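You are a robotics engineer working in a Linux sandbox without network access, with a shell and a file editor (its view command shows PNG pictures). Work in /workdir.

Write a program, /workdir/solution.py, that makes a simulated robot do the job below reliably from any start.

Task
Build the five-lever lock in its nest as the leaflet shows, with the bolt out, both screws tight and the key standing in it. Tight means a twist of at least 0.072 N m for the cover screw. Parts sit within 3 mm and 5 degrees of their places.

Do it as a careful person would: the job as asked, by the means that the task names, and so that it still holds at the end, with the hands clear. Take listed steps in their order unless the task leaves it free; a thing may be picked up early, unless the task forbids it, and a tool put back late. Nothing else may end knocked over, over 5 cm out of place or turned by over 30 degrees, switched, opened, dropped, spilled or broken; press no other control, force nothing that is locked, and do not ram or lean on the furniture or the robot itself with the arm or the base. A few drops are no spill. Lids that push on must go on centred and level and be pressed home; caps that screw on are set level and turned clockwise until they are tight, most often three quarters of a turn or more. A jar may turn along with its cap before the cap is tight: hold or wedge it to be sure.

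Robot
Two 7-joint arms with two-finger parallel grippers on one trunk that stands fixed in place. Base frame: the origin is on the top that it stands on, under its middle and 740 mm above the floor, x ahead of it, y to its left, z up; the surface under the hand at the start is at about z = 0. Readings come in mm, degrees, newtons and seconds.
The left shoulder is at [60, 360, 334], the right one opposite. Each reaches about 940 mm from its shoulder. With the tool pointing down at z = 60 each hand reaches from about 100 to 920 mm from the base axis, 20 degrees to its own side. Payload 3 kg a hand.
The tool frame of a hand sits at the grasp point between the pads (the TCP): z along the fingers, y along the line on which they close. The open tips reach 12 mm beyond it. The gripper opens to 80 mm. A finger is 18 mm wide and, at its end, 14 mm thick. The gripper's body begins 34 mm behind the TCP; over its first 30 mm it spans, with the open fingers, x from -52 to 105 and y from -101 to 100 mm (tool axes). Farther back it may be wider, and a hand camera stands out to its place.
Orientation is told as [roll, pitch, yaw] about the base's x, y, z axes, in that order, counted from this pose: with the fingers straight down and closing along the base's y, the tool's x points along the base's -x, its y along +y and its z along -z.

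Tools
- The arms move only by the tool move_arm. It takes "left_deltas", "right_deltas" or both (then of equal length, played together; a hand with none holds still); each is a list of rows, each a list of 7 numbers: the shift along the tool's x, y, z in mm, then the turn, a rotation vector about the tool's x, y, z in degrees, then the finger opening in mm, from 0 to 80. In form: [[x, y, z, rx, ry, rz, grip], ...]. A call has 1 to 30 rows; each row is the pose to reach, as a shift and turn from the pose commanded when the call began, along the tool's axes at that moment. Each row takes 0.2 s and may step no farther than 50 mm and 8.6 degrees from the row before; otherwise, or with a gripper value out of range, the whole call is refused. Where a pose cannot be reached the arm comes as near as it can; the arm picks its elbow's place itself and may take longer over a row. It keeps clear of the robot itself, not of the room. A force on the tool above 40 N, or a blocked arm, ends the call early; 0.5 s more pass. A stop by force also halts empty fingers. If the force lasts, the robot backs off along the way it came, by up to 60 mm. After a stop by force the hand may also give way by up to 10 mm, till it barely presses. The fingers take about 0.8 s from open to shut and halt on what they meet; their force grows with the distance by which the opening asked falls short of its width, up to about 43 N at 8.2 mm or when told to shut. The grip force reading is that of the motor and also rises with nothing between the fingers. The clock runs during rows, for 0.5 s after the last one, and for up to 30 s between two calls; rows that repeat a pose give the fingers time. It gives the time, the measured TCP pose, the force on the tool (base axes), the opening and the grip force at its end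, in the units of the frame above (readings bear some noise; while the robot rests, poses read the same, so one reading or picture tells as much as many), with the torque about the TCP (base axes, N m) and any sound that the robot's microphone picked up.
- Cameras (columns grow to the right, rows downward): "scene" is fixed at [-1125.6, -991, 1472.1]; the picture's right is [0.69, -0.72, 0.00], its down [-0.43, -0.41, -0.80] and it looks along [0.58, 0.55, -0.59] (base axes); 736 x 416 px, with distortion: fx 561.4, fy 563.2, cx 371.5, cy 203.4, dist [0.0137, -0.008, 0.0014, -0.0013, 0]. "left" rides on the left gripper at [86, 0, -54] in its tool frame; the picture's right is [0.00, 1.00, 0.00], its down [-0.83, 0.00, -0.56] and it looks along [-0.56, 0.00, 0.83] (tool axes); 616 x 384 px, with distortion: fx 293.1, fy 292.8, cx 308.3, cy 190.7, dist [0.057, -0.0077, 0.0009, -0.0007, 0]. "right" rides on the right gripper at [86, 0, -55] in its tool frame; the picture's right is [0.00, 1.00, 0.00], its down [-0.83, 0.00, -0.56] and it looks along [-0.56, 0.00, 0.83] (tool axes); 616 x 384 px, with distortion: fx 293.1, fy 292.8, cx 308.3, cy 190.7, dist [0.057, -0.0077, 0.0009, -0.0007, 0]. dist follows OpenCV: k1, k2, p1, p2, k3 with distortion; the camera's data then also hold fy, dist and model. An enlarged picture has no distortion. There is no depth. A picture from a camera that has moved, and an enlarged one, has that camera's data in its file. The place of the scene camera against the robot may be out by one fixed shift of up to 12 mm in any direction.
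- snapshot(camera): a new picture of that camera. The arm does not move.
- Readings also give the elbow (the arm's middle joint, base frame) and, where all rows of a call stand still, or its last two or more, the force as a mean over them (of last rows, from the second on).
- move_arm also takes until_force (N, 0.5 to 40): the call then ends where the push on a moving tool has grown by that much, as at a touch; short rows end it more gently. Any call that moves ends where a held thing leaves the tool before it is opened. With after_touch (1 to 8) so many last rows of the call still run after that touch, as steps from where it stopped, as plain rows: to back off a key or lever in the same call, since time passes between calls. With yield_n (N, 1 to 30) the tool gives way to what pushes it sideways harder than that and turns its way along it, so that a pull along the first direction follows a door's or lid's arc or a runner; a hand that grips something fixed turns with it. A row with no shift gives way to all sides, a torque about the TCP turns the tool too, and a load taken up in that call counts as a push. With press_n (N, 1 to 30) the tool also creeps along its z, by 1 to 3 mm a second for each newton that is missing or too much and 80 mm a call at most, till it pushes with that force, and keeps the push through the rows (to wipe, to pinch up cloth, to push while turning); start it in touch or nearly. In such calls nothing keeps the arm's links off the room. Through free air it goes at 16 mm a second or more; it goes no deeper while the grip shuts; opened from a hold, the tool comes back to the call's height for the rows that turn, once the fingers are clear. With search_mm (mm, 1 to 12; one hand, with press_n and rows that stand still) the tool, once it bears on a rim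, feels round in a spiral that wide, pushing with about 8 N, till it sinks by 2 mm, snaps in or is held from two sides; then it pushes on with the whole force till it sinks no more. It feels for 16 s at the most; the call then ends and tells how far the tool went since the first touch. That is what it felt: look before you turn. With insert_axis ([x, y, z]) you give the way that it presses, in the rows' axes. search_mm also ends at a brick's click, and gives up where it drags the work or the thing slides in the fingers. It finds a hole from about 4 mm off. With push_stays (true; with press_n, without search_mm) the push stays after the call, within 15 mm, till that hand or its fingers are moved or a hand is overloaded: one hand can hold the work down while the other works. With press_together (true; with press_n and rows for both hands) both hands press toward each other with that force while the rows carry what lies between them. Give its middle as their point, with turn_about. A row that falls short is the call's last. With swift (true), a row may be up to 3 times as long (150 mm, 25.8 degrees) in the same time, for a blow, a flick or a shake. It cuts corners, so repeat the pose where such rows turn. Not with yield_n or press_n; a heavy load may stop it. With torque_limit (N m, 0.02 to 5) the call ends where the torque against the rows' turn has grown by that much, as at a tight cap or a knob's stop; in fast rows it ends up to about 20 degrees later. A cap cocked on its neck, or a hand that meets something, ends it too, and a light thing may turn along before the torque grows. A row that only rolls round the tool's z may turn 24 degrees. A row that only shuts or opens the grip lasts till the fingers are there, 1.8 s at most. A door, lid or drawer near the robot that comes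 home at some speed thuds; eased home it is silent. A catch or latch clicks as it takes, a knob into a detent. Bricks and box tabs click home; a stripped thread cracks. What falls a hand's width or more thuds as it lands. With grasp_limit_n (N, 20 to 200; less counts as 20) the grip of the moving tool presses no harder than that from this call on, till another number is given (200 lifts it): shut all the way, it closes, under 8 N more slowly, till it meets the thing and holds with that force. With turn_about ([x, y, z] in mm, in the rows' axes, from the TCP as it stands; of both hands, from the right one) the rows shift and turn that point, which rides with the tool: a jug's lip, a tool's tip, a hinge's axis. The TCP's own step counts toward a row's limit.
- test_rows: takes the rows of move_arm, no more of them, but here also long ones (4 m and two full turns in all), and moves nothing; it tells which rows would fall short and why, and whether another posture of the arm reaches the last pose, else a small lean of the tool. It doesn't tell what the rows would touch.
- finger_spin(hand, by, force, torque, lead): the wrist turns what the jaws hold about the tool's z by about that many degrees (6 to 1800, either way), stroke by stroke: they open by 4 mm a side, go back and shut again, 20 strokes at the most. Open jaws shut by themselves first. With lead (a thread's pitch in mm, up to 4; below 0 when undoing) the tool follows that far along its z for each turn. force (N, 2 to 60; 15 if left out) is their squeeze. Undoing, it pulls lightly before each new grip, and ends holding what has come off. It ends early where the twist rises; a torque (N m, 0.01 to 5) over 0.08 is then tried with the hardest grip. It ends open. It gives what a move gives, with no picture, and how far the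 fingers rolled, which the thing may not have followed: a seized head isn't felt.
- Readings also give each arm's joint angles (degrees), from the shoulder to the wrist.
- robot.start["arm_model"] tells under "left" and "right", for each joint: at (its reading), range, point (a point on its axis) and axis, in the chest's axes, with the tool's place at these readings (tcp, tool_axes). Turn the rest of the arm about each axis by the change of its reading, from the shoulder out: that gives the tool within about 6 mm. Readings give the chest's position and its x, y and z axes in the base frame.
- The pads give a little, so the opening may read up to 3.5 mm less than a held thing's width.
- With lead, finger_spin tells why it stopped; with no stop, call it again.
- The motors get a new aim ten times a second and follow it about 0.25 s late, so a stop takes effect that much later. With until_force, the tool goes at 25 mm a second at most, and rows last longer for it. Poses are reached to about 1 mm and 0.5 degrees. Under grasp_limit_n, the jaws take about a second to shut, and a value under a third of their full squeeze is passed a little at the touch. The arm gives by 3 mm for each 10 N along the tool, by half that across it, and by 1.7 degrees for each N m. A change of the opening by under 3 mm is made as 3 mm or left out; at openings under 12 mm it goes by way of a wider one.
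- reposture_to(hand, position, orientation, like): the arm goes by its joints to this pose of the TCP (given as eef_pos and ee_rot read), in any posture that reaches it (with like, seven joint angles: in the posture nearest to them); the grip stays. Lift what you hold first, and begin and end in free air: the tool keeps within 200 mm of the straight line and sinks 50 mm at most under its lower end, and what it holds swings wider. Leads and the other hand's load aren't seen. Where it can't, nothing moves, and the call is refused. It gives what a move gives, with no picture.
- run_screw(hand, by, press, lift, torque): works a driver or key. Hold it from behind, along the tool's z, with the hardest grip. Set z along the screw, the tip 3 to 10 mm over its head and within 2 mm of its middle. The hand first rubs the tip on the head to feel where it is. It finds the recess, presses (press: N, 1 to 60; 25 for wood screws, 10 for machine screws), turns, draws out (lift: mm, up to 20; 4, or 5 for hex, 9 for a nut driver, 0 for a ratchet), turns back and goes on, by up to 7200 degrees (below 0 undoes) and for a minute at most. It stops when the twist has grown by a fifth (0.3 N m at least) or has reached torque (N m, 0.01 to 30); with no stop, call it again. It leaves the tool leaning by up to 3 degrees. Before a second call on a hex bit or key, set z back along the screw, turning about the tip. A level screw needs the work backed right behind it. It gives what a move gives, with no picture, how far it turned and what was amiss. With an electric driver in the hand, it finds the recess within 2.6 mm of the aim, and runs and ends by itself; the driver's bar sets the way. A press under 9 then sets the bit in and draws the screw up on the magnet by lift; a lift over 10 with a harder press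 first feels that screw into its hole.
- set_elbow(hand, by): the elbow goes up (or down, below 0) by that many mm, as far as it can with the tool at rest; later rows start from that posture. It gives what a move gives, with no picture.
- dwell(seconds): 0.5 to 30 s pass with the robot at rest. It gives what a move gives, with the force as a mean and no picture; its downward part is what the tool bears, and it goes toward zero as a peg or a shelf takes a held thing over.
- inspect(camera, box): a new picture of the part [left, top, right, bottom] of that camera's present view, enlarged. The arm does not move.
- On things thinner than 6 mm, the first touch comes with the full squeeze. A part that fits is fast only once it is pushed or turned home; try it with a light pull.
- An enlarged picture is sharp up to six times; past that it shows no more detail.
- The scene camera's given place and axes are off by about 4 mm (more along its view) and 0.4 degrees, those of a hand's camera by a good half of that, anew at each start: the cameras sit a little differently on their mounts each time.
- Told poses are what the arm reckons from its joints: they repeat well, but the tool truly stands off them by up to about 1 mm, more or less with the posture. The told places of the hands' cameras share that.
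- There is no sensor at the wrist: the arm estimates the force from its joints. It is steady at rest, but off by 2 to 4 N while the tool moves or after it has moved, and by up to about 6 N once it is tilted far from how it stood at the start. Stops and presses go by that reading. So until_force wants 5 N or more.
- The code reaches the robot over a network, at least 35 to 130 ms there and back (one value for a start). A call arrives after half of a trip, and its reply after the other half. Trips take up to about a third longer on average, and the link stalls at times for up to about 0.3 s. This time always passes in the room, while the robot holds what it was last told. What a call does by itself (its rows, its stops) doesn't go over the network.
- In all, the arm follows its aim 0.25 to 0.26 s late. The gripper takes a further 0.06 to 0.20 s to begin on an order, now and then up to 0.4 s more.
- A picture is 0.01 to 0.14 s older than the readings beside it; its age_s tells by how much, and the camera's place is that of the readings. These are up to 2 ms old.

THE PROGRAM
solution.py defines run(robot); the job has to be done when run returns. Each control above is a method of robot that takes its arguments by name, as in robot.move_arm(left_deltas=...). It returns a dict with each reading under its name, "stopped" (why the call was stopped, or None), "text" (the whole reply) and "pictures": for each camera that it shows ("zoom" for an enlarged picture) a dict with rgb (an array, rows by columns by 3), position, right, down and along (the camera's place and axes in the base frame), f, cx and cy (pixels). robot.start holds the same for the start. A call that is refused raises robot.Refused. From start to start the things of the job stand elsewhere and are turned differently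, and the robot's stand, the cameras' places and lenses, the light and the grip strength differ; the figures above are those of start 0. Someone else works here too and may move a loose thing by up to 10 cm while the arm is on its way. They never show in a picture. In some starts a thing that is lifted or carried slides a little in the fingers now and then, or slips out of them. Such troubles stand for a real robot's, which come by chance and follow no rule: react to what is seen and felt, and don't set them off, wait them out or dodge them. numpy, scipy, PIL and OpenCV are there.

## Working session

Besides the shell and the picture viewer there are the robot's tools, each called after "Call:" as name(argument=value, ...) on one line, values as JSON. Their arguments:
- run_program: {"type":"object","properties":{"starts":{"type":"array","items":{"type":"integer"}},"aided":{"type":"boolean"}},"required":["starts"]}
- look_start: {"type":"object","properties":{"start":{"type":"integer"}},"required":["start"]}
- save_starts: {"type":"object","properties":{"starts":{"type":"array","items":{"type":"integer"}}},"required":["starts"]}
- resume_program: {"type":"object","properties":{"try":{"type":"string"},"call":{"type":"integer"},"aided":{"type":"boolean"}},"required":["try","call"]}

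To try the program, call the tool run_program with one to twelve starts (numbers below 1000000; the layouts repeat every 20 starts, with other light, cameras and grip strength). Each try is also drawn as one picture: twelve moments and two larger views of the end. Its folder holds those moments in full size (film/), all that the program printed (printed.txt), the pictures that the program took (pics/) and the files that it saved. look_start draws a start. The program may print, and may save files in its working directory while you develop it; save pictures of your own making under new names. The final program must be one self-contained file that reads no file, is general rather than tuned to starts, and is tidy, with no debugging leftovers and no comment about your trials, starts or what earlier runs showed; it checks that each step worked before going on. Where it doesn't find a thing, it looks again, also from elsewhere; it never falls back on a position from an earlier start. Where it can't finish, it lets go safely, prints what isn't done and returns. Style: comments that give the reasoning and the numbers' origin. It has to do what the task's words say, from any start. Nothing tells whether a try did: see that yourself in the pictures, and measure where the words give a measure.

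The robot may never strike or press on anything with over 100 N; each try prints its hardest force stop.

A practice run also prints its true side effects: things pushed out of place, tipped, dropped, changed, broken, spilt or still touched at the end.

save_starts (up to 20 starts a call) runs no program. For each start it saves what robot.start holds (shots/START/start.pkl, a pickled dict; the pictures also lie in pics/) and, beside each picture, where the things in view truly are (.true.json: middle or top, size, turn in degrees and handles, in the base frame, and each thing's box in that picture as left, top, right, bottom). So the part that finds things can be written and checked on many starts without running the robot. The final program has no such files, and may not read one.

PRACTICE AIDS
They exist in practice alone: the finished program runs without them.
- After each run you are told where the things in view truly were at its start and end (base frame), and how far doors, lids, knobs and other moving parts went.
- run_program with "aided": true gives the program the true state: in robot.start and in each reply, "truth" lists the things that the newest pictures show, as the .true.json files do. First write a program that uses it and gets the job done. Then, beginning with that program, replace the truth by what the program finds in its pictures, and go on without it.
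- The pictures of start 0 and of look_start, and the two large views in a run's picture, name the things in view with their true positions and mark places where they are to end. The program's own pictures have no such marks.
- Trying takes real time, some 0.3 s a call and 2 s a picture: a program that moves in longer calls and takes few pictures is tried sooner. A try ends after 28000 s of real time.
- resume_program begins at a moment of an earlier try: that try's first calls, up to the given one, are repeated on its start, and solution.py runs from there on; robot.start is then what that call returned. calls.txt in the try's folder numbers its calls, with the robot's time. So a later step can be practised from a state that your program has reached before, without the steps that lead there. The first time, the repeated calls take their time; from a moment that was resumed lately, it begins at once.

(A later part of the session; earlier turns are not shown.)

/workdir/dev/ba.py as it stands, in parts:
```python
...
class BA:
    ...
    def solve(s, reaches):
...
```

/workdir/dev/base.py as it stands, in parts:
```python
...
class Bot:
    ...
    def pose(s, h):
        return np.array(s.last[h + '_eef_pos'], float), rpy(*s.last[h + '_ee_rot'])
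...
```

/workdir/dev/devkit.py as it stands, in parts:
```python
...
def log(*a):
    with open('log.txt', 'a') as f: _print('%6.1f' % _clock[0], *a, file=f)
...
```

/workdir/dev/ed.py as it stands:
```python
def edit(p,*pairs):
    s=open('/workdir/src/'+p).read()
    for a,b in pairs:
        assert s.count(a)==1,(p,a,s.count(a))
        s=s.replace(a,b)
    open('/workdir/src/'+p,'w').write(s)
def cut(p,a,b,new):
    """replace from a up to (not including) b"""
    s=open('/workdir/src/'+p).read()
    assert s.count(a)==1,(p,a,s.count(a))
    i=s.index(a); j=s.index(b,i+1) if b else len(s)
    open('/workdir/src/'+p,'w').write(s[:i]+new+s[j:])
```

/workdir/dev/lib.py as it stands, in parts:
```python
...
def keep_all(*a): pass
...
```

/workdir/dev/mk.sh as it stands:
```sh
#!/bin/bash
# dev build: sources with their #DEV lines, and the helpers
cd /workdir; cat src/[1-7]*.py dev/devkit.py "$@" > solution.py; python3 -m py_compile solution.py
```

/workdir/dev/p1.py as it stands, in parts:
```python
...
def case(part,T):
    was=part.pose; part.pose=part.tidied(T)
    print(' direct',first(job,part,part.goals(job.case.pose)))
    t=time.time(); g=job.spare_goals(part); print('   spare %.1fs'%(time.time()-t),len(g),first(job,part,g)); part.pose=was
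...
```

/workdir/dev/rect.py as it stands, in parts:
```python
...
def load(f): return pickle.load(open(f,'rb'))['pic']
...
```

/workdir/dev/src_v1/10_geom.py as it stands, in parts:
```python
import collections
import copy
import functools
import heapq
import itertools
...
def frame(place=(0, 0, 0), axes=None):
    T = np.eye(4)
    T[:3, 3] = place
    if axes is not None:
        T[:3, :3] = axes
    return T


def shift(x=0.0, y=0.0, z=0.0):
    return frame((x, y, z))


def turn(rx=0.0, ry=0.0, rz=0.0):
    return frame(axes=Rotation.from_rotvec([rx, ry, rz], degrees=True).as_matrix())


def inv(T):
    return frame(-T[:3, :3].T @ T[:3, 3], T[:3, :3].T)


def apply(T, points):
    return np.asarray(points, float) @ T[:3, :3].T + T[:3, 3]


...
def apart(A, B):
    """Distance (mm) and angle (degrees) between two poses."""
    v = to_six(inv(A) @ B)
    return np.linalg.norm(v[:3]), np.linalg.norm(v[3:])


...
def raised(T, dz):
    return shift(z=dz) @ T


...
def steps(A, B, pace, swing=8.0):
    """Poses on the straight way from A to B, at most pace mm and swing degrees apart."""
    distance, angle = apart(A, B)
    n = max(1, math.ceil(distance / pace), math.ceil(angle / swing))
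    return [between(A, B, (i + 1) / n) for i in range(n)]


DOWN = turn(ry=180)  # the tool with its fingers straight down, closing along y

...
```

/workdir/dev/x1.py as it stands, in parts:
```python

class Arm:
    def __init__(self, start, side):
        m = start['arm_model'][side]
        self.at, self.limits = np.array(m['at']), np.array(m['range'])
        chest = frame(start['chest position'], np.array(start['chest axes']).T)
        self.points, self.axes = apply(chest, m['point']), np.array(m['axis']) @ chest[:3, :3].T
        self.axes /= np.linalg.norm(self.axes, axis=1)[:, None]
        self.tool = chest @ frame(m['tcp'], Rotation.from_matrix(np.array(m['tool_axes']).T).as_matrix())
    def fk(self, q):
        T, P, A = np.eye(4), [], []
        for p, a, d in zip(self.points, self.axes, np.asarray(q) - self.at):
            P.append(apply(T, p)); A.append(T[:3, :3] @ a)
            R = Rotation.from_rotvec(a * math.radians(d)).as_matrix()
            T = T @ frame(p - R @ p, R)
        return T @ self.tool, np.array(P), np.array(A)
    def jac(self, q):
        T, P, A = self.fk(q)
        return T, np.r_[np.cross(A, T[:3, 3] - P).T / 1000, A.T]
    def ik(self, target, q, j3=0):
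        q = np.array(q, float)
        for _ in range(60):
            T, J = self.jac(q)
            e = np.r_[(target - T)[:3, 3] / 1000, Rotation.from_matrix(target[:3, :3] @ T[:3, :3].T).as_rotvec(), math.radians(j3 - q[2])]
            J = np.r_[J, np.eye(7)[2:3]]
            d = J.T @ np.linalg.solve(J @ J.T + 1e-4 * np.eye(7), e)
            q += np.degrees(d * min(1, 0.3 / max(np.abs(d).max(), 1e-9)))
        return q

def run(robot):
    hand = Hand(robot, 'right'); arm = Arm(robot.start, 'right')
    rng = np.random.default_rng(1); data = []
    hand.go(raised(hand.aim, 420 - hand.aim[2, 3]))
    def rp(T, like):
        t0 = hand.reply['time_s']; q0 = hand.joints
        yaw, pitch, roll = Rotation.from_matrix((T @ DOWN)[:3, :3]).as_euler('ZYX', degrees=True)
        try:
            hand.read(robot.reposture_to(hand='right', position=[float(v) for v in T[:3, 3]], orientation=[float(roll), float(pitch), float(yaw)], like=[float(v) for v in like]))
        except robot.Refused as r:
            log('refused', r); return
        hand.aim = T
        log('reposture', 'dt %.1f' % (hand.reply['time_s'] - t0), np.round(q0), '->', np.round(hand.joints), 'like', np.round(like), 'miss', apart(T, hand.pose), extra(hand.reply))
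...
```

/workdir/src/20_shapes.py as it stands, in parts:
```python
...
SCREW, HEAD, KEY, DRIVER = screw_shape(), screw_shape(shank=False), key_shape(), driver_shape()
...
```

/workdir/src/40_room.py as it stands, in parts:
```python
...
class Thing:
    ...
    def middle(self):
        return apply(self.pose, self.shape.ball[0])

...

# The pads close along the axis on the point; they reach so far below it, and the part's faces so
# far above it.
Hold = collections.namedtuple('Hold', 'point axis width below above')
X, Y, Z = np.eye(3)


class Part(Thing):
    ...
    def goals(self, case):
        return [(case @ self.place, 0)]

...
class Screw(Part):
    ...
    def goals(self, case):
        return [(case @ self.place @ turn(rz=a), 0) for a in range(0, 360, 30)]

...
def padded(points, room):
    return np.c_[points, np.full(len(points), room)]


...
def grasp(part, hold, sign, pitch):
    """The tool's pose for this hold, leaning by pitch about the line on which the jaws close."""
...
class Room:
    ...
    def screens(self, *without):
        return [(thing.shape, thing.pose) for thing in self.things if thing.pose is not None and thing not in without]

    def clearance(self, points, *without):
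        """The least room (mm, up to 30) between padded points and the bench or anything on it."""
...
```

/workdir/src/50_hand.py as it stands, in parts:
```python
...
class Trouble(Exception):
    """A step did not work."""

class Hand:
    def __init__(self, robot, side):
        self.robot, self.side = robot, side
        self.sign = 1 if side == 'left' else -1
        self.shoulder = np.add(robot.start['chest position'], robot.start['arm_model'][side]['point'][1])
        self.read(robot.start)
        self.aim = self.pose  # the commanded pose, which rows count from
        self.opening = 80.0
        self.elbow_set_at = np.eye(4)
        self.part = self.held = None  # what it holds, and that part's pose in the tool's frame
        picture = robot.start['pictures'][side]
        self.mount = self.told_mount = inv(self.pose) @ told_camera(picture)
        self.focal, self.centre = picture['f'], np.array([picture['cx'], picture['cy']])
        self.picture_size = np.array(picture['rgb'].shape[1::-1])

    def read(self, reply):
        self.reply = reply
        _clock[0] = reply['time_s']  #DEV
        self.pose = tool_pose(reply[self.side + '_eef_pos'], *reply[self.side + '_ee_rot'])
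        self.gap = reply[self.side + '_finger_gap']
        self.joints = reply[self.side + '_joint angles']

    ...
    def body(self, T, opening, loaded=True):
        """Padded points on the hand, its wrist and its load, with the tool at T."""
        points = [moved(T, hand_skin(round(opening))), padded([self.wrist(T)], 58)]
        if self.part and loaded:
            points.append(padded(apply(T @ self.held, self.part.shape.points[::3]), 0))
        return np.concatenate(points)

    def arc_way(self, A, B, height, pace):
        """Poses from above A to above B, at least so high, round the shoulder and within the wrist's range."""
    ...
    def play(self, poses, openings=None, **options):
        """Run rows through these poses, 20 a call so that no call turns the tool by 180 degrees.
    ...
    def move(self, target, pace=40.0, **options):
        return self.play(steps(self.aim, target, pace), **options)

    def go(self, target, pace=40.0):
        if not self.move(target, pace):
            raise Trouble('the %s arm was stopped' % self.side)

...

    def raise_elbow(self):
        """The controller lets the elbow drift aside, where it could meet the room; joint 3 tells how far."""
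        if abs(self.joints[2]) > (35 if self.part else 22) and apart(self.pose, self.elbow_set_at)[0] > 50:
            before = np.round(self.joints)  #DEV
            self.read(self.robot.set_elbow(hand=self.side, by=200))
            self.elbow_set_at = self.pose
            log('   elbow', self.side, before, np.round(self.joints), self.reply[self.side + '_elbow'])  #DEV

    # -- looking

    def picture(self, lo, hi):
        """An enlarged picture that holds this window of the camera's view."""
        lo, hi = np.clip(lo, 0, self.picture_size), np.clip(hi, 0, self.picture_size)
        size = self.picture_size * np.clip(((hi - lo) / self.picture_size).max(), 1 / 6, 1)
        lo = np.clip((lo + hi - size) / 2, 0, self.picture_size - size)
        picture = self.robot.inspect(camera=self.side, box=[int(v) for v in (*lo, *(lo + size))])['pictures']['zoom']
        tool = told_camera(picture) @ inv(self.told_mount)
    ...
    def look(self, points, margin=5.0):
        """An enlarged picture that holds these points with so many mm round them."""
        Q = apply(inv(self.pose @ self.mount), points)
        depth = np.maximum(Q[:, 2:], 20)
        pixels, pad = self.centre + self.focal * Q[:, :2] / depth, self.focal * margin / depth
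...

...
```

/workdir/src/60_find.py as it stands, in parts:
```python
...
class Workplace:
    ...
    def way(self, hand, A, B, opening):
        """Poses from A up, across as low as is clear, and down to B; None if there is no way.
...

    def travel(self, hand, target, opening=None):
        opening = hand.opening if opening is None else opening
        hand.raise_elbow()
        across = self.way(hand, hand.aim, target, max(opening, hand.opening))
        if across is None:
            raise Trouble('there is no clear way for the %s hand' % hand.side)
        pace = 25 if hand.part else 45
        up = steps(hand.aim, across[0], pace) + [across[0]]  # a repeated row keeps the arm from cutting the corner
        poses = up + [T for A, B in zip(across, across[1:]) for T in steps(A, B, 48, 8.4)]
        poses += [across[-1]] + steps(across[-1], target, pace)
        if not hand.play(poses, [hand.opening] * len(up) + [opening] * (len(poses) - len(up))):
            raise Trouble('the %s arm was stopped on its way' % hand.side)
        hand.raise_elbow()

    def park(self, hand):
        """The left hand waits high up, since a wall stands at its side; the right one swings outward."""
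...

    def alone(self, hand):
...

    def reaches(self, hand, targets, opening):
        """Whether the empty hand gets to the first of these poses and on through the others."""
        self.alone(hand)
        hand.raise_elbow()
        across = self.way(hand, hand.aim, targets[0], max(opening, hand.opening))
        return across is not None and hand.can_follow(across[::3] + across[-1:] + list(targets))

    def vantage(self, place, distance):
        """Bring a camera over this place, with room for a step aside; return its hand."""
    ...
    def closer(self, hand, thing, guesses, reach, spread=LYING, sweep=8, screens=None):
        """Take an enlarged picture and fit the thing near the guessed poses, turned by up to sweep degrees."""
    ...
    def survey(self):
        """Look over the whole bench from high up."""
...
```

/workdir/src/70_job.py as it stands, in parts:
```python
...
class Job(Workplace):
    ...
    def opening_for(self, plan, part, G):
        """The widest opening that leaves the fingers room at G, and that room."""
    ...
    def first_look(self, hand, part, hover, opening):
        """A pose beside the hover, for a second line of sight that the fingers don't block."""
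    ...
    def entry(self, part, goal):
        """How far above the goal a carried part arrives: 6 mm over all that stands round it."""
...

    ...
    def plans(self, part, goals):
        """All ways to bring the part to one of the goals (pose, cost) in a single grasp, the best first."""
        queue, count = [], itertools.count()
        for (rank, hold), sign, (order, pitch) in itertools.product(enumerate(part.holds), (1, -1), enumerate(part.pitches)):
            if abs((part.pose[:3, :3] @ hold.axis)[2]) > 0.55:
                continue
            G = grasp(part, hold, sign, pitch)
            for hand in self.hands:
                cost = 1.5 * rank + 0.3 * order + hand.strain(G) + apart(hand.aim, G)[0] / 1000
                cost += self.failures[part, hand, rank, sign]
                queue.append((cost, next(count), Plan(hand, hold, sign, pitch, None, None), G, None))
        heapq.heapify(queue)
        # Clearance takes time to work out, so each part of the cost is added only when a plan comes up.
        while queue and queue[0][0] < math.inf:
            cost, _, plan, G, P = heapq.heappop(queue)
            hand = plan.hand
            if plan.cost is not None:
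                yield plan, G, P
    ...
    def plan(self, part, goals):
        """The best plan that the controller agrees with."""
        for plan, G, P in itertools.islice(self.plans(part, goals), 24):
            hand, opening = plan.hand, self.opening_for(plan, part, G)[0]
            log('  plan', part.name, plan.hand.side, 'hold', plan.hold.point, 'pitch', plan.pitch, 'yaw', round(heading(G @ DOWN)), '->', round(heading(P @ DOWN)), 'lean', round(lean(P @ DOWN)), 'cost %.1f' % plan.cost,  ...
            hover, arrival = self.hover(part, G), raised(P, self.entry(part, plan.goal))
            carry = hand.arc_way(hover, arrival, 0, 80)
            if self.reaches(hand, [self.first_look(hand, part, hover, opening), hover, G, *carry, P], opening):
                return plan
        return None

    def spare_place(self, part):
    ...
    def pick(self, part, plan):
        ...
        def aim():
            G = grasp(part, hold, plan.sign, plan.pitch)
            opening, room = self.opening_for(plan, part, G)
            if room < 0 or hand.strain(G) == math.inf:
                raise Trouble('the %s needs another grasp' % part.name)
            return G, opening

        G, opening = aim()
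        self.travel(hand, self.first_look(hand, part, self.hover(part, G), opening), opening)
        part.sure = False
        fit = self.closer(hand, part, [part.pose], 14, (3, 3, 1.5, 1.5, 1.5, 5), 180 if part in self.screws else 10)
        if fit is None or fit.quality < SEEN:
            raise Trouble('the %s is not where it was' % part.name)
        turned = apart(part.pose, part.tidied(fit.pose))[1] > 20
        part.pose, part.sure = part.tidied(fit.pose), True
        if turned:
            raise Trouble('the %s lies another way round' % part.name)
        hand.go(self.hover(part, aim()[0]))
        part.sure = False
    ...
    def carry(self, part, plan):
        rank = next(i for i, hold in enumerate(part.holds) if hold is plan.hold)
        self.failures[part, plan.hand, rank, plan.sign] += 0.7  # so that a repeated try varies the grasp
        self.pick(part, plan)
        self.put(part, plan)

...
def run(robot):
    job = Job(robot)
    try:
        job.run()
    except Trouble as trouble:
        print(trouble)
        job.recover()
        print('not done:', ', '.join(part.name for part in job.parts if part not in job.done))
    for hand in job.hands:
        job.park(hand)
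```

View /tmp/m.png

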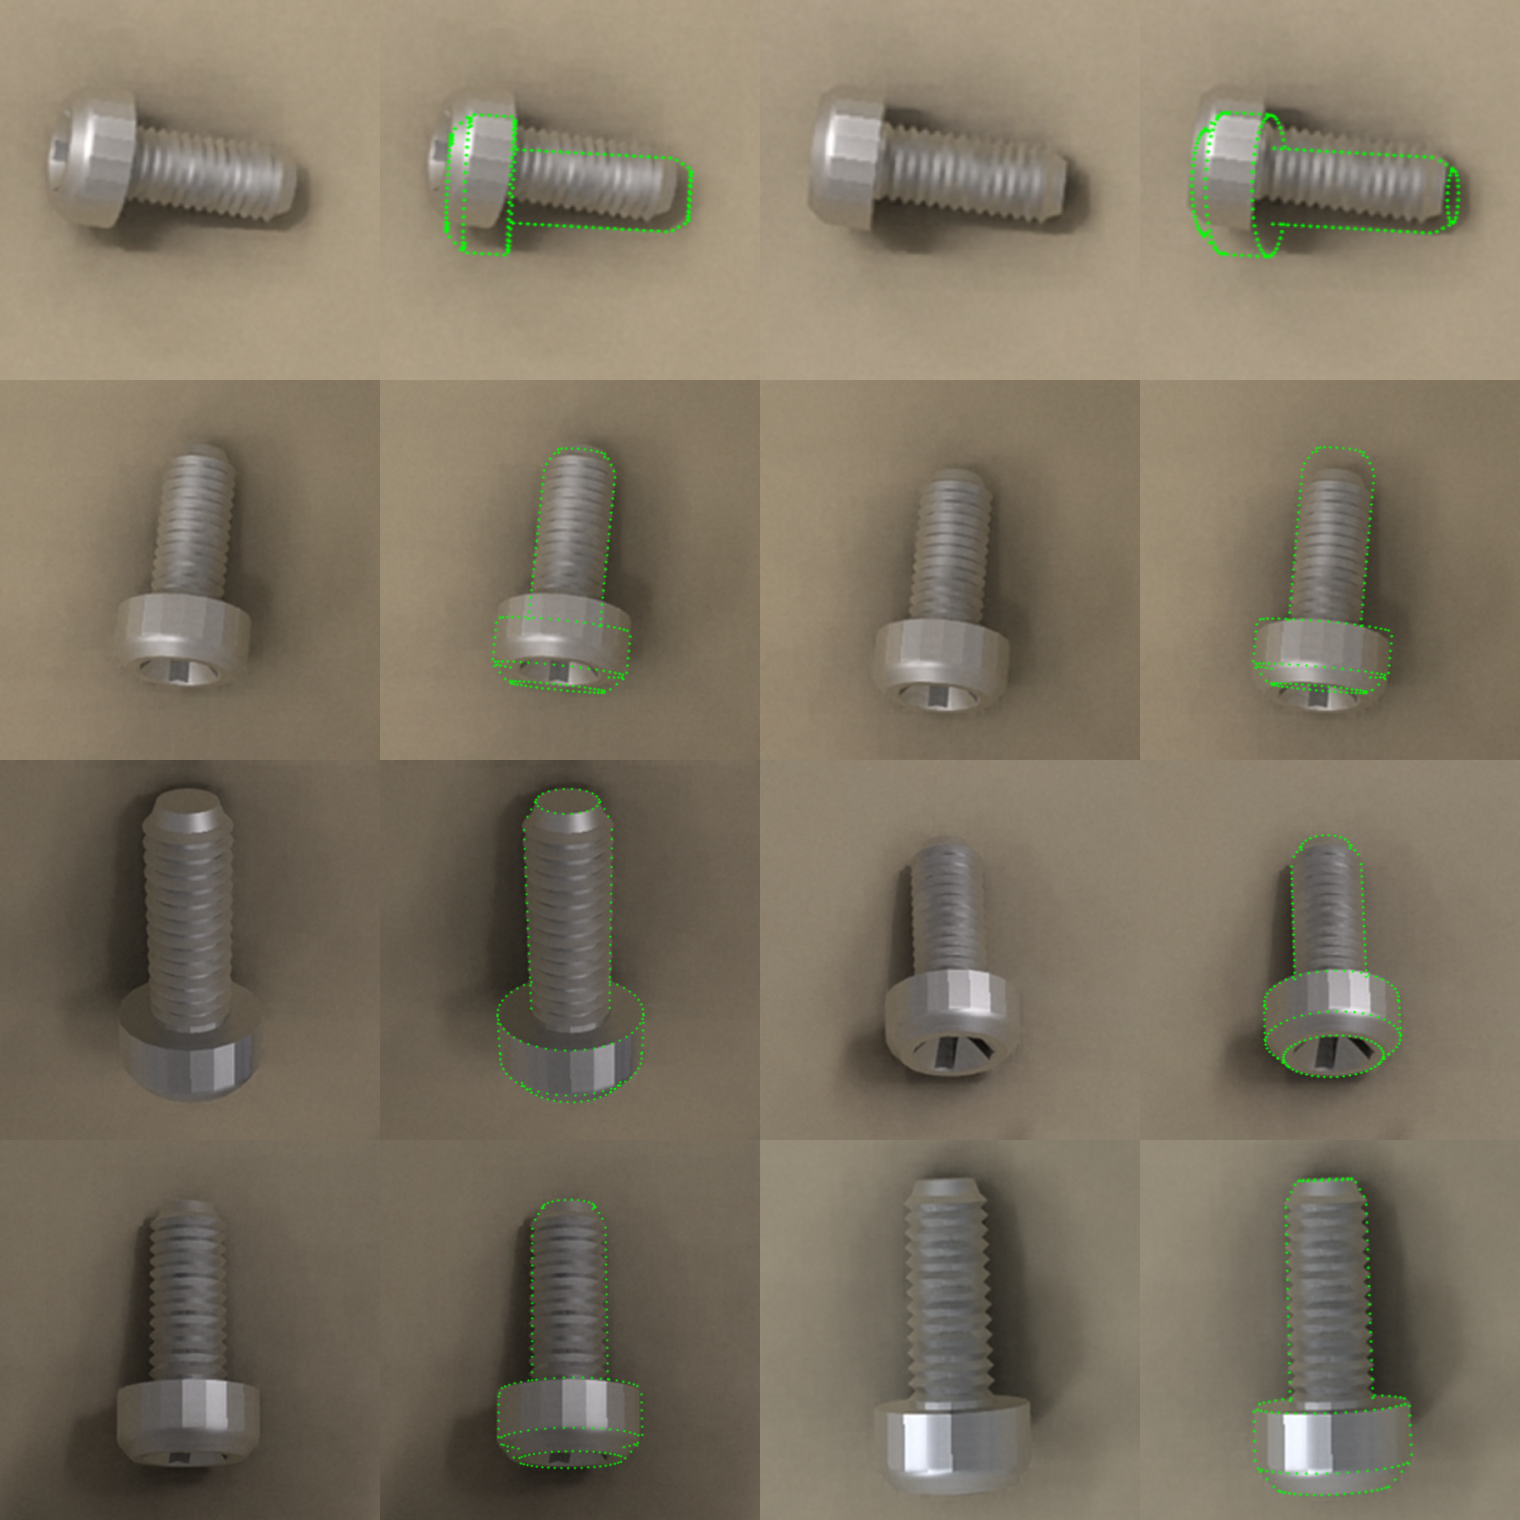

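```bash
cd /workdir; cp -r src dev/src_v2; cat dev/ed.py; cat > /tmp/e.py <<'EOF'
exec(open('dev/ed.py').read())
edit('src/10_geom.py',('import copy\n','import copy\nimport dataclasses\n'))
edit('src/40_room.py',("""# The pads close along the axis on the point; they reach so far below it, and the part's faces so
# far above it.
Hold = collections.namedtuple('Hold', 'point axis width below above')
X, Y, Z = np.eye(3)
""",'''@dataclasses.dataclass(eq=False)
class Hold:
    """The pads close along the axis on the point; they reach so far below it, and the part's faces so far above it."""
    point: tuple
    axis: np.ndarray
    width: float
    below: float
    above: float
'''))
edit('src/10_geom.py',("DOWN = turn(ry=180)","X, Y, Z = np.eye(3)\nDOWN = turn(ry=180)"))
edit('src/50_hand.py',('''class Hand:
    def __init__(self, robot, side):
''','''class Arm:
    """The chain of joints, from the robot's own model; it foretells how the controller will move them."""

    def __init__(self, start, side, tool):
        model, chest = start['arm_model'][side], frame(start['chest position'], np.transpose(start['chest axes']))
        self.at, self.limits, self.tool = np.array(model['at']), np.array(model['range']), tool
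        self.points, self.axes = apply(chest, model['point']), np.array(model['axis']) @ chest[:3, :3].T

    def place(self, joints):
        """The tool's pose, and a point on each joint's axis and its direction."""
        T, points, axes = np.eye(4), [], []
        turns = Rotation.from_rotvec(self.axes * (joints - self.at)[:, None], degrees=True).as_matrix()
        for point, axis, R in zip(self.points, self.axes, turns):
            points.append(apply(T, point))
            axes.append(T[:3, :3] @ axis)
            T = T @ frame(point - R @ point, R)
        return T @ self.tool, np.array(points), np.array(axes)

    def toward(self, joints, target, third=None):
        """A step of the joints toward the target: the smallest one, or one that also sets joint 3."""
        T, points, axes = self.place(joints)
        J = np.r_[np.cross(axes, T[:3, 3] - points).T / 1000, axes.T]
        miss = np.r_[(target - T)[:3, 3] / 1000, Rotation.from_matrix(target[:3, :3] @ T[:3, :3].T).as_rotvec()]
        if third is not None:
            J, miss = np.r_[J, np.eye(7)[2:3]], np.r_[miss, math.radians(third - joints[2])]
        return joints + np.degrees(J.T @ np.linalg.solve(J @ J.T + 1e-5 * np.eye(len(J)), miss))

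    def follow(self, joints, poses):
        """The joints along a way.  The controller always takes the smallest step, so the elbow drifts."""
        track = [joints]
        for A, B in zip(poses, poses[1:]):
            for T in steps(A, B, 30, 6):
                track.append(self.toward(track[-1], T))
        return track

    def swivelled(self, joints, third):
        """The posture with the tool where it is and joint 3 at this angle."""
        target = self.place(joints)[0]
        for angle in [*np.linspace(joints[2], third, 12), third, third]:
            joints = self.toward(joints, target, angle)
        return joints


class Hand:
    def __init__(self, robot, side):
'''),
("""        self.shoulder = np.add(robot.start['chest position'], robot.start['arm_model'][side]['point'][1])
        self.read(robot.start)
""","""        self.read(robot.start)
        self.arm = Arm(robot.start, side, self.pose)
        self.shoulder = self.arm.points[1]
"""),
("        self.elbow_set_at = np.eye(4)\n",""),
("self.joints = reply[self.side + '_joint angles']","self.joints = np.array(reply[self.side + '_joint angles'])"))
cut('src/50_hand.py','    def raise_elbow(self):','    # -- looking','''    def reposture(self, joints):
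        """Change the arm's posture with the tool where it is."""
        yaw, pitch, roll = Rotation.from_matrix((self.aim @ DOWN)[:3, :3]).as_euler('ZYX', degrees=True).tolist()
        with contextlib.suppress(self.robot.Refused):  # then nothing has moved
            self.read(self.robot.reposture_to(hand=self.side, position=self.aim[:3, 3].tolist(),
                                              orientation=[roll, pitch, yaw], like=joints.tolist()))
        if self.reply['stopped'] or apart(self.aim, self.pose)[0] > 2.5:
            self.aim = self.pose

''')
edit('src/10_geom.py',('import copy\n','import contextlib\nimport copy\n'))
edit('src/60_find.py',('''    def travel(self, hand, target, opening=None):
        opening = hand.opening if opening is None else opening
        hand.raise_elbow()
''','''    def awkwardness(self, hand, joints):
        """0 with the elbow straight above the arm and the links clear of everything; 1 is uneasy."""
        _, shoulder, _, elbow, wrist, _, _ = hand.arm.place(joints)[1]
        across = np.cross(wrist - shoulder, Z)
        aside = (elbow - shoulder) @ across / np.linalg.norm(across)
        outward = hand.sign * (elbow - shoulder)[1]  # a wall may stand 120 mm beyond the elbow's rest
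        spare = np.abs(joints[:, None] - hand.arm.limits.mean(1, keepdims=True))[:, 0] - np.ptp(hand.arm.limits, axis=1) / 2
        room = Room(self.tall[:2]).clearance(padded(np.linspace(elbow, wrist, 6), 60))
        return (aside / 110) ** 2 + max(0, outward - 90) / 15 + np.maximum(0, spare + 5).sum() / 5 + max(0, 20 - room) / 10

    def limber(self, hand, poses):
        """Give the arm, in free air, the posture from which it gets through these poses most easily."""
        def worst(joints):
            track = hand.arm.follow(joints, [hand.aim, *poses])
            return max(self.awkwardness(hand, q) for q in track[::-2]) + (track[-1][2] / 70) ** 2

        least, choice = worst(hand.joints) - 0.3, None
        before = least + 0.3  #DEV
        for third in (0, -25, 25, -50, 50):
            if least > 0.3:
                joints = hand.arm.swivelled(hand.joints, third)
                # On the way there the tool strays by about 10 mm for 40 degrees of joint 3.
                strays = [hand.arm.place(q)[0] for q in np.linspace(hand.joints, joints, 5)]
                if apart(strays[-1], hand.aim)[0] < 5 and all(self.room.clearance(hand.body(T, hand.opening)) > 5 for T in strays):
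                    least, choice = min((least, choice), (worst(joints), joints), key=lambda option: option[0])
        if choice is not None:
            q = hand.joints  #DEV
            hand.reposture(choice)
            log('   limber', hand.side, '%.1f -> %.1f' % (before, least), q.round(), hand.joints.round(), 'wanted', choice.round())  #DEV
        elif before > 1: log('   awkward', hand.side, '%.1f' % before, hand.joints.round())  #DEV

    def travel(self, hand, target, opening=None):
        opening = hand.opening if opening is None else opening
'''),
('''        if not hand.play(poses, [hand.opening] * len(up) + [opening] * (len(poses) - len(up))):
            raise Trouble('the %s arm was stopped on its way' % hand.side)
        hand.raise_elbow()
''','''        if not hand.part:
            self.limber(hand, poses)
        told = hand.arm.follow(hand.joints, [hand.aim, *poses])[-1]  #DEV
        if not hand.play(poses, [hand.opening] * len(up) + [opening] * (len(poses) - len(up))):
            raise Trouble('the %s arm was stopped on its way' % hand.side)
        if abs(told - hand.joints).max() > 12: log('   foretold', told.round(), hand.joints.round())  #DEV
'''),
('''        self.alone(hand)
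        hand.raise_elbow()
''','''        self.alone(hand)
'''))
edit('src/60_find.py',("spare = np.abs(joints[:, None] - hand.arm.limits.mean(1, keepdims=True))[:, 0] - np.ptp(hand.arm.limits, axis=1) / 2",
"spare = np.minimum(joints - hand.arm.limits[:, 0], hand.arm.limits[:, 1] - joints)"),
("np.maximum(0, spare + 5).sum() / 5","np.maximum(0, 5 - spare).sum() / 5"))

edit('src/70_job.py',("cost += self.failures[part, hand, rank, sign]","cost += self.failures[part, hand, hold, sign]"),
("""        rank = next(i for i, hold in enumerate(part.holds) if hold is plan.hold)
        self.failures[part, plan.hand, rank, plan.sign] += 0.7""","""        self.failures[part, plan.hand, plan.hold, plan.sign] += 0.7"""),
("""        for plan, G, P in itertools.islice(self.plans(part, goals), 24):
""","""        barred = set()
        for plan, G, P in itertools.islice((way for way in self.plans(part, goals) if way[0][:4] not in barred), 24):
"""),
("""            hover, arrival = self.hover(part, G), raised(P, self.entry(part, plan.goal))
            carry = hand.arc_way(hover, arrival, 0, 80)
            if self.reaches(hand, [self.first_look(hand, part, hover, opening), hover, G, *carry, P], opening):
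                return plan
        return None
""","""            route = [self.first_look(hand, part, self.hover(part, G), opening), *self.route(plan, part, G)]
            if self.reaches(hand, route, opening):
                return plan
            if not self.reaches(hand, route[:3], opening):
                barred.add(plan[:4])
        return None

    def route(self, plan, part, G):
        \"\"\"The tool's rough way from above the grasp G to the goal.\"\"\"
        hover, P = self.hover(part, G), plan.goal @ inv(part.pose) @ G
        return [hover, G, *plan.hand.arc_way(hover, raised(P, self.entry(part, plan.goal)), 0, 80), P]
"""),
("""        part.sure = False
        fit = self.closer(hand, part, [part.pose], 14,""","""        self.limber(hand, self.route(plan, part, G))
        part.sure = False
        fit = self.closer(hand, part, [part.pose], 14,"""),
("""    for hand in job.hands:
        job.park(hand)""","""    for hand in job.hands:
        if hand.pose[2, 3] < 200:
            hand.move(raised(hand.aim, 50), 15)
"""))
EOF
python3 /tmp/e.py
cat > dev/x2.py <<'EOF'

def run(robot):
    job = Job(robot); job.done, job.failures = [], collections.Counter()
    job.survey()
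    truth = [t for t in pickle.load(open('/workdir/dev/screws.pkl', 'rb'))] if False else None
    for screw in job.screws:
        if screw.pose is None: continue
        job.room.things = [t for t in job.room.things]
        for pitches in ((50, 45, 40), (-30, -25)):
            screw.pitches = pitches
            try:
                plan = job.plan(screw, screw.goals(job.case.pose))
                if plan is None: log('no plan'); continue
                hand = plan.hand; G = grasp(screw, plan.hold, plan.sign, plan.pitch); opening = job.opening_for(plan, screw, G)[0]
                job.travel(hand, job.first_look(hand, screw, job.hover(screw, G), opening), opening)
                job.limber(hand, job.route(plan, screw, G))
                keep_all(hand.look(apply(screw.pose, SCREW.points), 14), 'first %d' % plan.pitch, [(SCREW, screw.pose)], job.room.screens(screw))
                hand.go(job.hover(screw, G))
                keep_all(hand.look(apply(screw.pose, SCREW.points), 10), 'second %d' % plan.pitch, [(SCREW, screw.pose)], job.room.screens(screw))
            except Trouble as t: log('>>', t)
        hand = job.vantage(screw.middle(), 105)
        if hand:
            keep_all(hand.look(apply(screw.pose, SCREW.points), 14), 'first top', [(SCREW, screw.pose)], job.room.screens(screw))
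            hand.go(hand.aim @ shift(y=70))
            keep_all(hand.look(apply(screw.pose, SCREW.points), 10), 'second top', [(SCREW, screw.pose)], job.room.screens(screw))
EOF
dev/mk.sh dev/x2.py
```

```text
def edit(p,*pairs):
    s=open('/workdir/src/'+p).read()
    for a,b in pairs:
        assert s.count(a)==1,(p,a,s.count(a))
        s=s.replace(a,b)
    open('/workdir/src/'+p,'w').write(s)
def cut(p,a,b,new):
    """replace from a up to (not including) b"""
    s=open('/workdir/src/'+p).read()
    assert s.count(a)==1,(p,a,s.count(a))
    i=s.index(a); j=s.index(b,i+1) if b else len(s)
    open('/workdir/src/'+p,'w').write(s[:i]+new+s[j:])Traceback (most recent call last):
  File "/tmp/e.py", line 2, in <module>
    edit('src/10_geom.py',('import copy\n','import copy\nimport dataclasses\n'))
    ~~~~^^^^^^^^^^^^^^^^^^^^^^^^^^^^^^^^^^^^^^^^^^^^^^^^^^^^^^^^^^^^^^^^^^^^^^^^
  File "<string>", line 2, in edit
FileNotFoundError: [Errno 2] No such file or directory: '/workdir/src/src/10_geom.py'
```

```bash
cd /workdir; sed -i "s#'src/#'#g" /tmp/e.py; python3 /tmp/e.py && dev/mk.sh dev/x2.py && echo ok
```

```text
ok
```

Call:
run_program(starts=[22,43,47,49,51,54,57,58])

```text
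start 22: the program ran to its end; ended at 61 s after 44 calls; force stops 0; side effects: none; picture: runs/043_start22/film.png
truly, at the start (base frame, mm): deadbolt middle [373.0, -437.0, 9.0], turned -35.0 degrees; red-dot lever middle [310.0, 248.0, 13.0], turned 2.0 degrees; green-dot lever middle [310.0, 418.0, 13.0], turned -3.0 degrees; white-dot lever middle [310.0, 191.0, 13.0], turned 1.0 degrees; blue-dot lever middle [310.0, 363.0, 13.0], turned -1.0 degrees; black-dot lever middle [310.0, 304.0, 13.0], turned 3.0 degrees; keyhole curtain middle [220.0, 99.0, 9.0], turned 173.0 degrees; lock cover middle [297.0, -149.0, 7.0], turned -41.0 degrees; lever key middle [266.0, -323.0, 41.0], turned -90.0 degrees; yellow screwdriver middle [483.0, -166.0, 15.0], turned -53.0 degrees; leaflet middle [581.0, 299.0, 133.0], turned -98.0 degrees; stock carton middle [650.0, -390.0, 45.0], turned -95.0 degrees; lock case middle [303.0, 48.0, 20.0], turned -90.0 degrees
truly, at the end (base frame, mm): deadbolt middle [373.0, -437.0, 9.0], turned -35.0 degrees; red-dot lever middle [310.0, 248.0, 13.0], turned 2.0 degrees; green-dot lever middle [310.0, 418.0, 13.0], turned -3.0 degrees; white-dot lever middle [310.0, 191.0, 13.0], turned 1.0 degrees; blue-dot lever middle [310.0, 363.0, 13.0], turned -1.0 degrees; black-dot lever middle [310.0, 304.0, 13.0], turned 3.0 degrees; keyhole curtain middle [220.0, 99.0, 9.0], turned 173.0 degrees; lock cover middle [297.0, -149.0, 7.0], turned -41.0 degrees; lever key middle [266.0, -323.0, 41.0], turned -90.0 degrees; cover screw middle [274.0, -400.0, 4.0], turned 85.0 degrees; cover screw middle [379.0, -331.0, 4.0], turned 82.0 degrees; yellow screwdriver middle [483.0, -166.0, 15.0], turned -53.0 degrees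; stock carton middle [650.0, -390.0, 45.0], turned -95.0 degrees; brass padlock middle [303.0, -668.0, 9.0], turned -82.0 degrees; key packet middle [413.0, -675.0, 9.0], turned -96.0 degrees; lock case middle [303.0, 48.0, 20.0], turned -90.0 degrees
truly, parts that move: white box inner wall turns from 90 (shut) to 0 (open) degrees: -0 at the start, -0 to -0 on the way, -0 at the end

start 43: the program ran to its end; ended at 77 s after 54 calls; force stops 0; side effects: none; picture: runs/043_start43/film.png
truly, at the start (base frame, mm): deadbolt middle [381.0, -195.0, 9.0], turned -128.0 degrees; red-dot lever middle [310.0, 298.0, 13.0], turned 2.0 degrees; green-dot lever middle [310.0, 467.0, 13.0], turned -3.0 degrees; white-dot lever middle [310.0, 241.0, 13.0], turned 1.0 degrees; blue-dot lever middle [310.0, 413.0, 13.0], turned -1.0 degrees; black-dot lever middle [310.0, 354.0, 13.0], turned 3.0 degrees; keyhole curtain middle [323.0, -31.0, 9.0], turned -118.0 degrees; lock cover middle [172.0, -69.0, 7.0], turned -131.0 degrees; lever key middle [266.0, -273.0, 41.0], turned -90.0 degrees; cover screw middle [205.0, 99.0, 4.0], turned -148.0 degrees; cover screw middle [292.0, -64.0, 4.0], turned 162.0 degrees; leaflet middle [537.0, 337.0, 133.0], turned -87.0 degrees; yellow screwdriver middle [577.0, -5.0, 15.0], turned -90.0 degrees; stock carton middle [650.0, -340.0, 45.0], turned -95.0 degrees; lock case middle [303.0, 98.0, 20.0], turned -90.0 degrees
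truly, at the end (base frame, mm): deadbolt middle [381.0, -195.0, 9.0], turned -128.0 degrees; red-dot lever middle [310.0, 298.0, 13.0], turned 2.0 degrees; green-dot lever middle [310.0, 467.0, 13.0], turned -3.0 degrees; white-dot lever middle [310.0, 241.0, 13.0], turned 1.0 degrees; blue-dot lever middle [310.0, 413.0, 13.0], turned -1.0 degrees; black-dot lever middle [310.0, 354.0, 13.0], turned 3.0 degrees; keyhole curtain middle [323.0, -31.0, 9.0], turned -118.0 degrees; lock cover middle [172.0, -69.0, 7.0], turned -131.0 degrees; lever key middle [266.0, -273.0, 41.0], turned -90.0 degrees; cover screw middle [205.0, 99.0, 4.0], turned -148.0 degrees; cover screw middle [292.0, -64.0, 4.0], turned 162.0 degrees; lock case middle [303.0, 98.0, 20.0], turned -90.0 degrees; yellow screwdriver middle [577.0, -5.0, 15.0], turned -90.0 degrees; leaflet middle [537.0, 337.0, 133.0], turned -87.0 degrees

start 47: the program ran to its end; ended at 65 s after 54 calls; force stops 0; side effects: none; picture: runs/043_start47/film.png
truly, at the start (base frame, mm): deadbolt middle [225.0, -330.0, 9.0], turned -83.0 degrees; red-dot lever middle [310.0, 348.0, 13.0], turned 2.0 degrees; green-dot lever middle [310.0, 517.0, 13.0], turned -3.0 degrees; white-dot lever middle [310.0, 291.0, 13.0], turned 1.0 degrees; blue-dot lever middle [310.0, 463.0, 13.0], turned -1.0 degrees; black-dot lever middle [310.0, 404.0, 13.0], turned 3.0 degrees; keyhole curtain middle [430.0, 46.0, 9.0], turned -55.0 degrees; lock cover middle [167.0, -102.0, 7.0], turned -93.0 degrees; lever key middle [266.0, -223.0, 41.0], turned -90.0 degrees; cover screw middle [291.0, -11.0, 4.0], turned -58.0 degrees; cover screw middle [406.0, -89.0, 4.0], turned 145.0 degrees; leaflet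 middle [604.0, 352.0, 133.0], turned -83.0 degrees; yellow screwdriver middle [514.0, 9.0, 15.0], turned -71.0 degrees; stock carton middle [650.0, -290.0, 45.0], turned -95.0 degrees; lock case middle [303.0, 148.0, 20.0], turned -90.0 degrees
truly, at the end (base frame, mm): deadbolt middle [225.0, -330.0, 9.0], turned -83.0 degrees; red-dot lever middle [310.0, 348.0, 13.0], turned 2.0 degrees; green-dot lever middle [310.0, 517.0, 13.0], turned -3.0 degrees; white-dot lever middle [310.0, 291.0, 13.0], turned 1.0 degrees; blue-dot lever middle [310.0, 463.0, 13.0], turned -1.0 degrees; black-dot lever middle [310.0, 404.0, 13.0], turned 3.0 degrees; keyhole curtain middle [430.0, 46.0, 9.0], turned -55.0 degrees; lock cover middle [167.0, -102.0, 7.0], turned -93.0 degrees; lever key middle [266.0, -223.0, 41.0], turned -90.0 degrees; cover screw middle [291.0, -11.0, 4.0], turned -58.0 degrees; cover screw middle [406.0, -89.0, 4.0], turned 145.0 degrees; key packet middle [413.0, -575.0, 9.0], turned -96.0 degrees; brass padlock middle [303.0, -568.0, 9.0], turned -82.0 degrees; white box inner wall middle [353.0, -716.0, 2.0], turned to -0.0 degrees (shut 90.0, open 0.0); white box left front ear middle [466.0, -776.0, 2.0], turned to -0.0 degrees (shut 90.0, open 0.0); stock carton middle [650.0, -290.0, 45.0], turned -95.0 degrees
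truly, parts that move: white box inner wall turns from 90 (shut) to 0 (open) degrees: -0 at the start, -0 to -0 on the way, -0 at the end; white box left front ear turns from 90 (shut) to 0 (open) degrees: -0 at the start, -0 to -0 on the way, -0 at the end

start 49: the program ran to its end; ended at 70 s after 53 calls; force stops 0; side effects: none; picture: runs/043_start49/film.png
truly, at the start (base frame, mm): deadbolt middle [59.0, -202.0, 9.0], turned -178.0 degrees; red-dot lever middle [310.0, 348.0, 13.0], turned 2.0 degrees; green-dot lever middle [310.0, 517.0, 13.0], turned -3.0 degrees; white-dot lever middle [310.0, 291.0, 13.0], turned 1.0 degrees; blue-dot lever middle [310.0, 463.0, 13.0], turned -1.0 degrees; black-dot lever middle [310.0, 404.0, 13.0], turned 3.0 degrees; keyhole curtain middle [415.0, 72.0, 9.0], turned -64.0 degrees; lock cover middle [130.0, 31.0, 7.0], turned 139.0 degrees; lever key middle [266.0, -223.0, 41.0], turned -90.0 degrees; leaflet middle [581.0, 359.0, 133.0], turned -90.0 degrees; stock carton middle [650.0, -290.0, 45.0], turned -95.0 degrees; yellow screwdriver middle [515.0, 3.0, 15.0], turned -77.0 degrees; lock case middle [303.0, 148.0, 20.0], turned -90.0 degrees
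truly, at the end (base frame, mm): deadbolt middle [59.0, -202.0, 9.0], turned -178.0 degrees; red-dot lever middle [310.0, 348.0, 13.0], turned 2.0 degrees; green-dot lever middle [310.0, 517.0, 13.0], turned -3.0 degrees; white-dot lever middle [310.0, 291.0, 13.0], turned 1.0 degrees; blue-dot lever middle [310.0, 463.0, 13.0], turned -1.0 degrees; black-dot lever middle [310.0, 404.0, 13.0], turned 3.0 degrees; keyhole curtain middle [415.0, 72.0, 9.0], turned -64.0 degrees; lock cover middle [130.0, 31.0, 7.0], turned 139.0 degrees; lever key middle [266.0, -223.0, 41.0], turned -90.0 degrees; key packet middle [413.0, -575.0, 9.0], turned -96.0 degrees; brass padlock middle [303.0, -568.0, 9.0], turned -82.0 degrees; white box inner wall middle [353.0, -716.0, 2.0], turned to -0.0 degrees (shut 90.0, open 0.0); white box wall top middle [353.0, -745.0, 2.0], turned to -0.0 degrees (shut 90.0, open 0.0); white box left front ear middle [466.0, -776.0, 2.0], turned to -0.0 degrees (shut 90.0, open 0.0); white box front wall middle [353.0, -775.0, 2.0], turned to -0.0 degrees (shut 90.0, open 0.0); stock carton middle [650.0, -290.0, 45.0], turned -95.0 degrees
truly, parts that move: white box right side turns from 90 (shut) to 0 (open) degrees: -0 at the start, -0 to -0 on the way, -0 at the end; white box left side turns from 90 (shut) to 0 (open) degrees: -0 at the start, -0 to -0 on the way, -0 at the end; white box back wall turns from 90 (shut) to 0 (open) degrees: -0 at the start, -0 to -0 on the way, -0 at the end; white box right back ear turns from 90 (shut) to 0 (open) degrees: 0 at the start, 0 to 0 on the way, 0 at the end; white box left back ear turns from 90 (shut) to 0 (open) degrees: 0 at the start, 0 to 0 on the way, 0 at the end; white box inner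 wall turns from 90 (shut) to 0 (open) degrees: -0 at the start, -0 to -0 on the way, -0 at the end; white box wall top turns from 90 (shut) to 0 (open) degrees: -0 at the start, -0 to -0 on the way, -0 at the end; white box left front ear turns from 90 (shut) to 0 (open) degrees: -0 at the start, -0 to -0 on the way, -0 at the end

start 51: the program ran to its end; ended at 83 s after 53 calls; force stops 0; side effects: none; picture: runs/043_start51/film.png
truly, at the start (base frame, mm): deadbolt middle [173.0, -182.0, 9.0], turned 173.0 degrees; red-dot lever middle [310.0, 248.0, 13.0], turned 2.0 degrees; green-dot lever middle [310.0, 417.0, 13.0], turned -3.0 degrees; white-dot lever middle [310.0, 191.0, 13.0], turned 1.0 degrees; blue-dot lever middle [310.0, 363.0, 13.0], turned -1.0 degrees; black-dot lever middle [310.0, 304.0, 13.0], turned 3.0 degrees; keyhole curtain middle [366.0, -167.0, 9.0], turned -171.0 degrees; lock cover middle [439.0, -315.0, 7.0], turned 174.0 degrees; lever key middle [266.0, -323.0, 41.0], turned -90.0 degrees; leaflet middle [489.0, 193.0, 133.0], turned -83.0 degrees; stock carton middle [650.0, -390.0, 45.0], turned -95.0 degrees; yellow screwdriver middle [456.0, -150.0, 15.0], turned -99.0 degrees; lock case middle [303.0, 48.0, 20.0], turned -90.0 degrees
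truly, at the end (base frame, mm): deadbolt middle [173.0, -182.0, 9.0], turned 173.0 degrees; white-dot lever middle [310.0, 191.0, 13.0], turned 1.0 degrees; keyhole curtain middle [366.0, -167.0, 9.0], turned -171.0 degrees; lock cover middle [439.0, -315.0, 7.0], turned 174.0 degrees; lever key middle [266.0, -323.0, 41.0], turned -90.0 degrees; cover screw middle [294.0, -141.0, 3.0], turned -40.0 degrees; lock case middle [303.0, 48.0, 20.0], turned -90.0 degrees; yellow screwdriver middle [456.0, -150.0, 15.0], turned -99.0 degrees; leaflet middle [489.0, 193.0, 133.0], turned -83.0 degrees; brass padlock middle [303.0, -668.0, 9.0], turned -82.0 degrees; key packet middle [413.0, -675.0, 9.0], turned -96.0 degrees; stock carton middle [650.0, -390.0, 45.0], turned -95.0 degrees

start 54: the program ran to its end; ended at 76 s after 51 calls; force stops 0; side effects: none; picture: runs/043_start54/film.png
truly, at the start (base frame, mm): deadbolt middle [152.0, -236.0, 9.0], turned 119.0 degrees; red-dot lever middle [310.0, 248.0, 13.0], turned 2.0 degrees; green-dot lever middle [310.0, 418.0, 13.0], turned -3.0 degrees; white-dot lever middle [304.0, 190.0, 13.0], turned -3.0 degrees; blue-dot lever middle [310.0, 363.0, 13.0], turned -1.0 degrees; black-dot lever middle [310.0, 304.0, 13.0], turned 3.0 degrees; keyhole curtain middle [362.0, -412.0, 9.0], turned -5.0 degrees; lock cover middle [386.0, -277.0, 7.0], turned -92.0 degrees; lever key middle [266.0, -323.0, 41.0], turned -90.0 degrees; cover screw middle [412.0, -211.0, 4.0], turned 146.0 degrees; leaflet middle [597.0, 225.0, 133.0], turned -85.0 degrees; stock carton middle [650.0, -390.0, 45.0], turned -95.0 degrees; yellow screwdriver middle [527.0, -146.0, 15.0], turned -99.0 degrees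; lock case middle [303.0, 48.0, 20.0], turned -90.0 degrees
truly, at the end (base frame, mm): deadbolt middle [152.0, -236.0, 9.0], turned 119.0 degrees; red-dot lever middle [310.0, 248.0, 13.0], turned 2.0 degrees; white-dot lever middle [304.0, 190.0, 13.0], turned -3.0 degrees; blue-dot lever middle [310.0, 363.0, 13.0], turned -1.0 degrees; black-dot lever middle [310.0, 304.0, 13.0], turned 3.0 degrees; keyhole curtain middle [362.0, -412.0, 9.0], turned -5.0 degrees; lock cover middle [386.0, -277.0, 7.0], turned -92.0 degrees; lever key middle [266.0, -323.0, 41.0], turned -90.0 degrees; cover screw middle [412.0, -211.0, 4.0], turned 146.0 degrees; yellow screwdriver middle [527.0, -146.0, 15.0], turned -99.0 degrees; lock case middle [303.0, 48.0, 20.0], turned -90.0 degrees; stock carton middle [650.0, -390.0, 45.0], turned -95.0 degrees; leaflet middle [597.0, 225.0, 133.0], turned -85.0 degrees; brass padlock middle [303.0, -668.0, 9.0], turned -82.0 degrees; key packet middle [413.0, -675.0, 9.0], turned -96.0 degrees; steel stool middle [200.0, 100.0, -415.0], turned 110.0 degrees
truly, parts that move: white box inner wall turns from 90 (shut) to 0 (open) degrees: -0 at the start, -0 to -0 on the way, -0 at the end

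start 57: the program ran to its end; ended at 54 s after 46 calls; force stops 0; side effects: none; picture: runs/043_start57/film.png
truly, at the start (base frame, mm): deadbolt middle [98.0, -94.0, 9.0], turned 158.0 degrees; red-dot lever middle [310.0, 148.0, 13.0], turned 2.0 degrees; green-dot lever middle [310.0, 317.0, 13.0], turned -3.0 degrees; white-dot lever middle [310.0, 91.0, 13.0], turned 1.0 degrees; blue-dot lever middle [310.0, 263.0, 13.0], turned -1.0 degrees; black-dot lever middle [310.0, 204.0, 13.0], turned 3.0 degrees; keyhole curtain middle [404.0, -71.0, 9.0], turned -91.0 degrees; lock cover middle [339.0, -337.0, 7.0], turned -78.0 degrees; lever key middle [266.0, -423.0, 41.0], turned -90.0 degrees; leaflet middle [594.0, 120.0, 133.0], turned -98.0 degrees; yellow screwdriver middle [461.0, -238.0, 15.0], turned -97.0 degrees; stock carton middle [650.0, -490.0, 45.0], turned -95.0 degrees; lock case middle [303.0, -52.0, 20.0], turned -90.0 degrees
truly, at the end (base frame, mm): deadbolt middle [98.0, -94.0, 9.0], turned 158.0 degrees; cover screw middle [186.0, -366.0, 3.0], turned -72.0 degrees; yellow screwdriver middle [461.0, -238.0, 15.0], turned -97.0 degrees; lock case middle [303.0, -52.0, 20.0], turned -90.0 degrees; brass padlock middle [303.0, -768.0, 9.0], turned -82.0 degrees; key packet middle [413.0, -775.0, 9.0], turned -96.0 degrees

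start 58: the program ran to its end; ended at 87 s after 51 calls; force stops 0; side effects: none; picture: runs/043_start58/film.png
truly, at the start (base frame, mm): deadbolt middle [174.0, -70.0, 9.0], turned 2.0 degrees; red-dot lever middle [310.0, 248.0, 13.0], turned 2.0 degrees; green-dot lever middle [310.0, 417.0, 13.0], turned -3.0 degrees; white-dot lever middle [317.0, 186.0, 13.0], turned 0.0 degrees; blue-dot lever middle [310.0, 363.0, 13.0], turned -1.0 degrees; black-dot lever middle [310.0, 304.0, 13.0], turned 3.0 degrees; keyhole curtain middle [283.0, -67.0, 9.0], turned -18.0 degrees; lock cover middle [262.0, -165.0, 7.0], turned 89.0 degrees; lever key middle [266.0, -323.0, 41.0], turned -90.0 degrees; cover screw middle [187.0, 39.0, 4.0], turned 55.0 degrees; leaflet middle [546.0, 275.0, 133.0], turned -76.0 degrees; yellow screwdriver middle [508.0, -106.0, 15.0], turned -82.0 degrees; stock carton middle [650.0, -390.0, 45.0], turned -95.0 degrees
truly, at the end (base frame, mm): deadbolt middle [174.0, -70.0, 9.0], turned 2.0 degrees; red-dot lever middle [310.0, 248.0, 13.0], turned 2.0 degrees; green-dot lever middle [310.0, 417.0, 13.0], turned -3.0 degrees; white-dot lever middle [317.0, 186.0, 13.0], turned 0.0 degrees; blue-dot lever middle [310.0, 363.0, 13.0], turned -1.0 degrees; black-dot lever middle [310.0, 304.0, 13.0], turned 3.0 degrees; keyhole curtain middle [283.0, -67.0, 9.0], turned -18.0 degrees; lock cover middle [262.0, -165.0, 7.0], turned 89.0 degrees; lever key middle [266.0, -323.0, 41.0], turned -90.0 degrees; cover screw middle [187.0, 39.0, 4.0], turned 55.0 degrees; lock case middle [303.0, 48.0, 20.0], turned -90.0 degrees; leaflet middle [546.0, 275.0, 133.0], turned -76.0 degrees; yellow screwdriver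 middle [508.0, -106.0, 15.0], turned -82.0 degrees
truly, parts that move: white box inner wall turns from 90 (shut) to 0 (open) degrees: -0 at the start, -0 to -0 on the way, -0 at the end; white box wall top turns from 90 (shut) to 0 (open) degrees: -0 at the start, -0 to -0 on the way, -0 at the end; white box right front ear turns from 90 (shut) to 0 (open) degrees: -0 at the start, -0 to -0 on the way, -0 at the end
```

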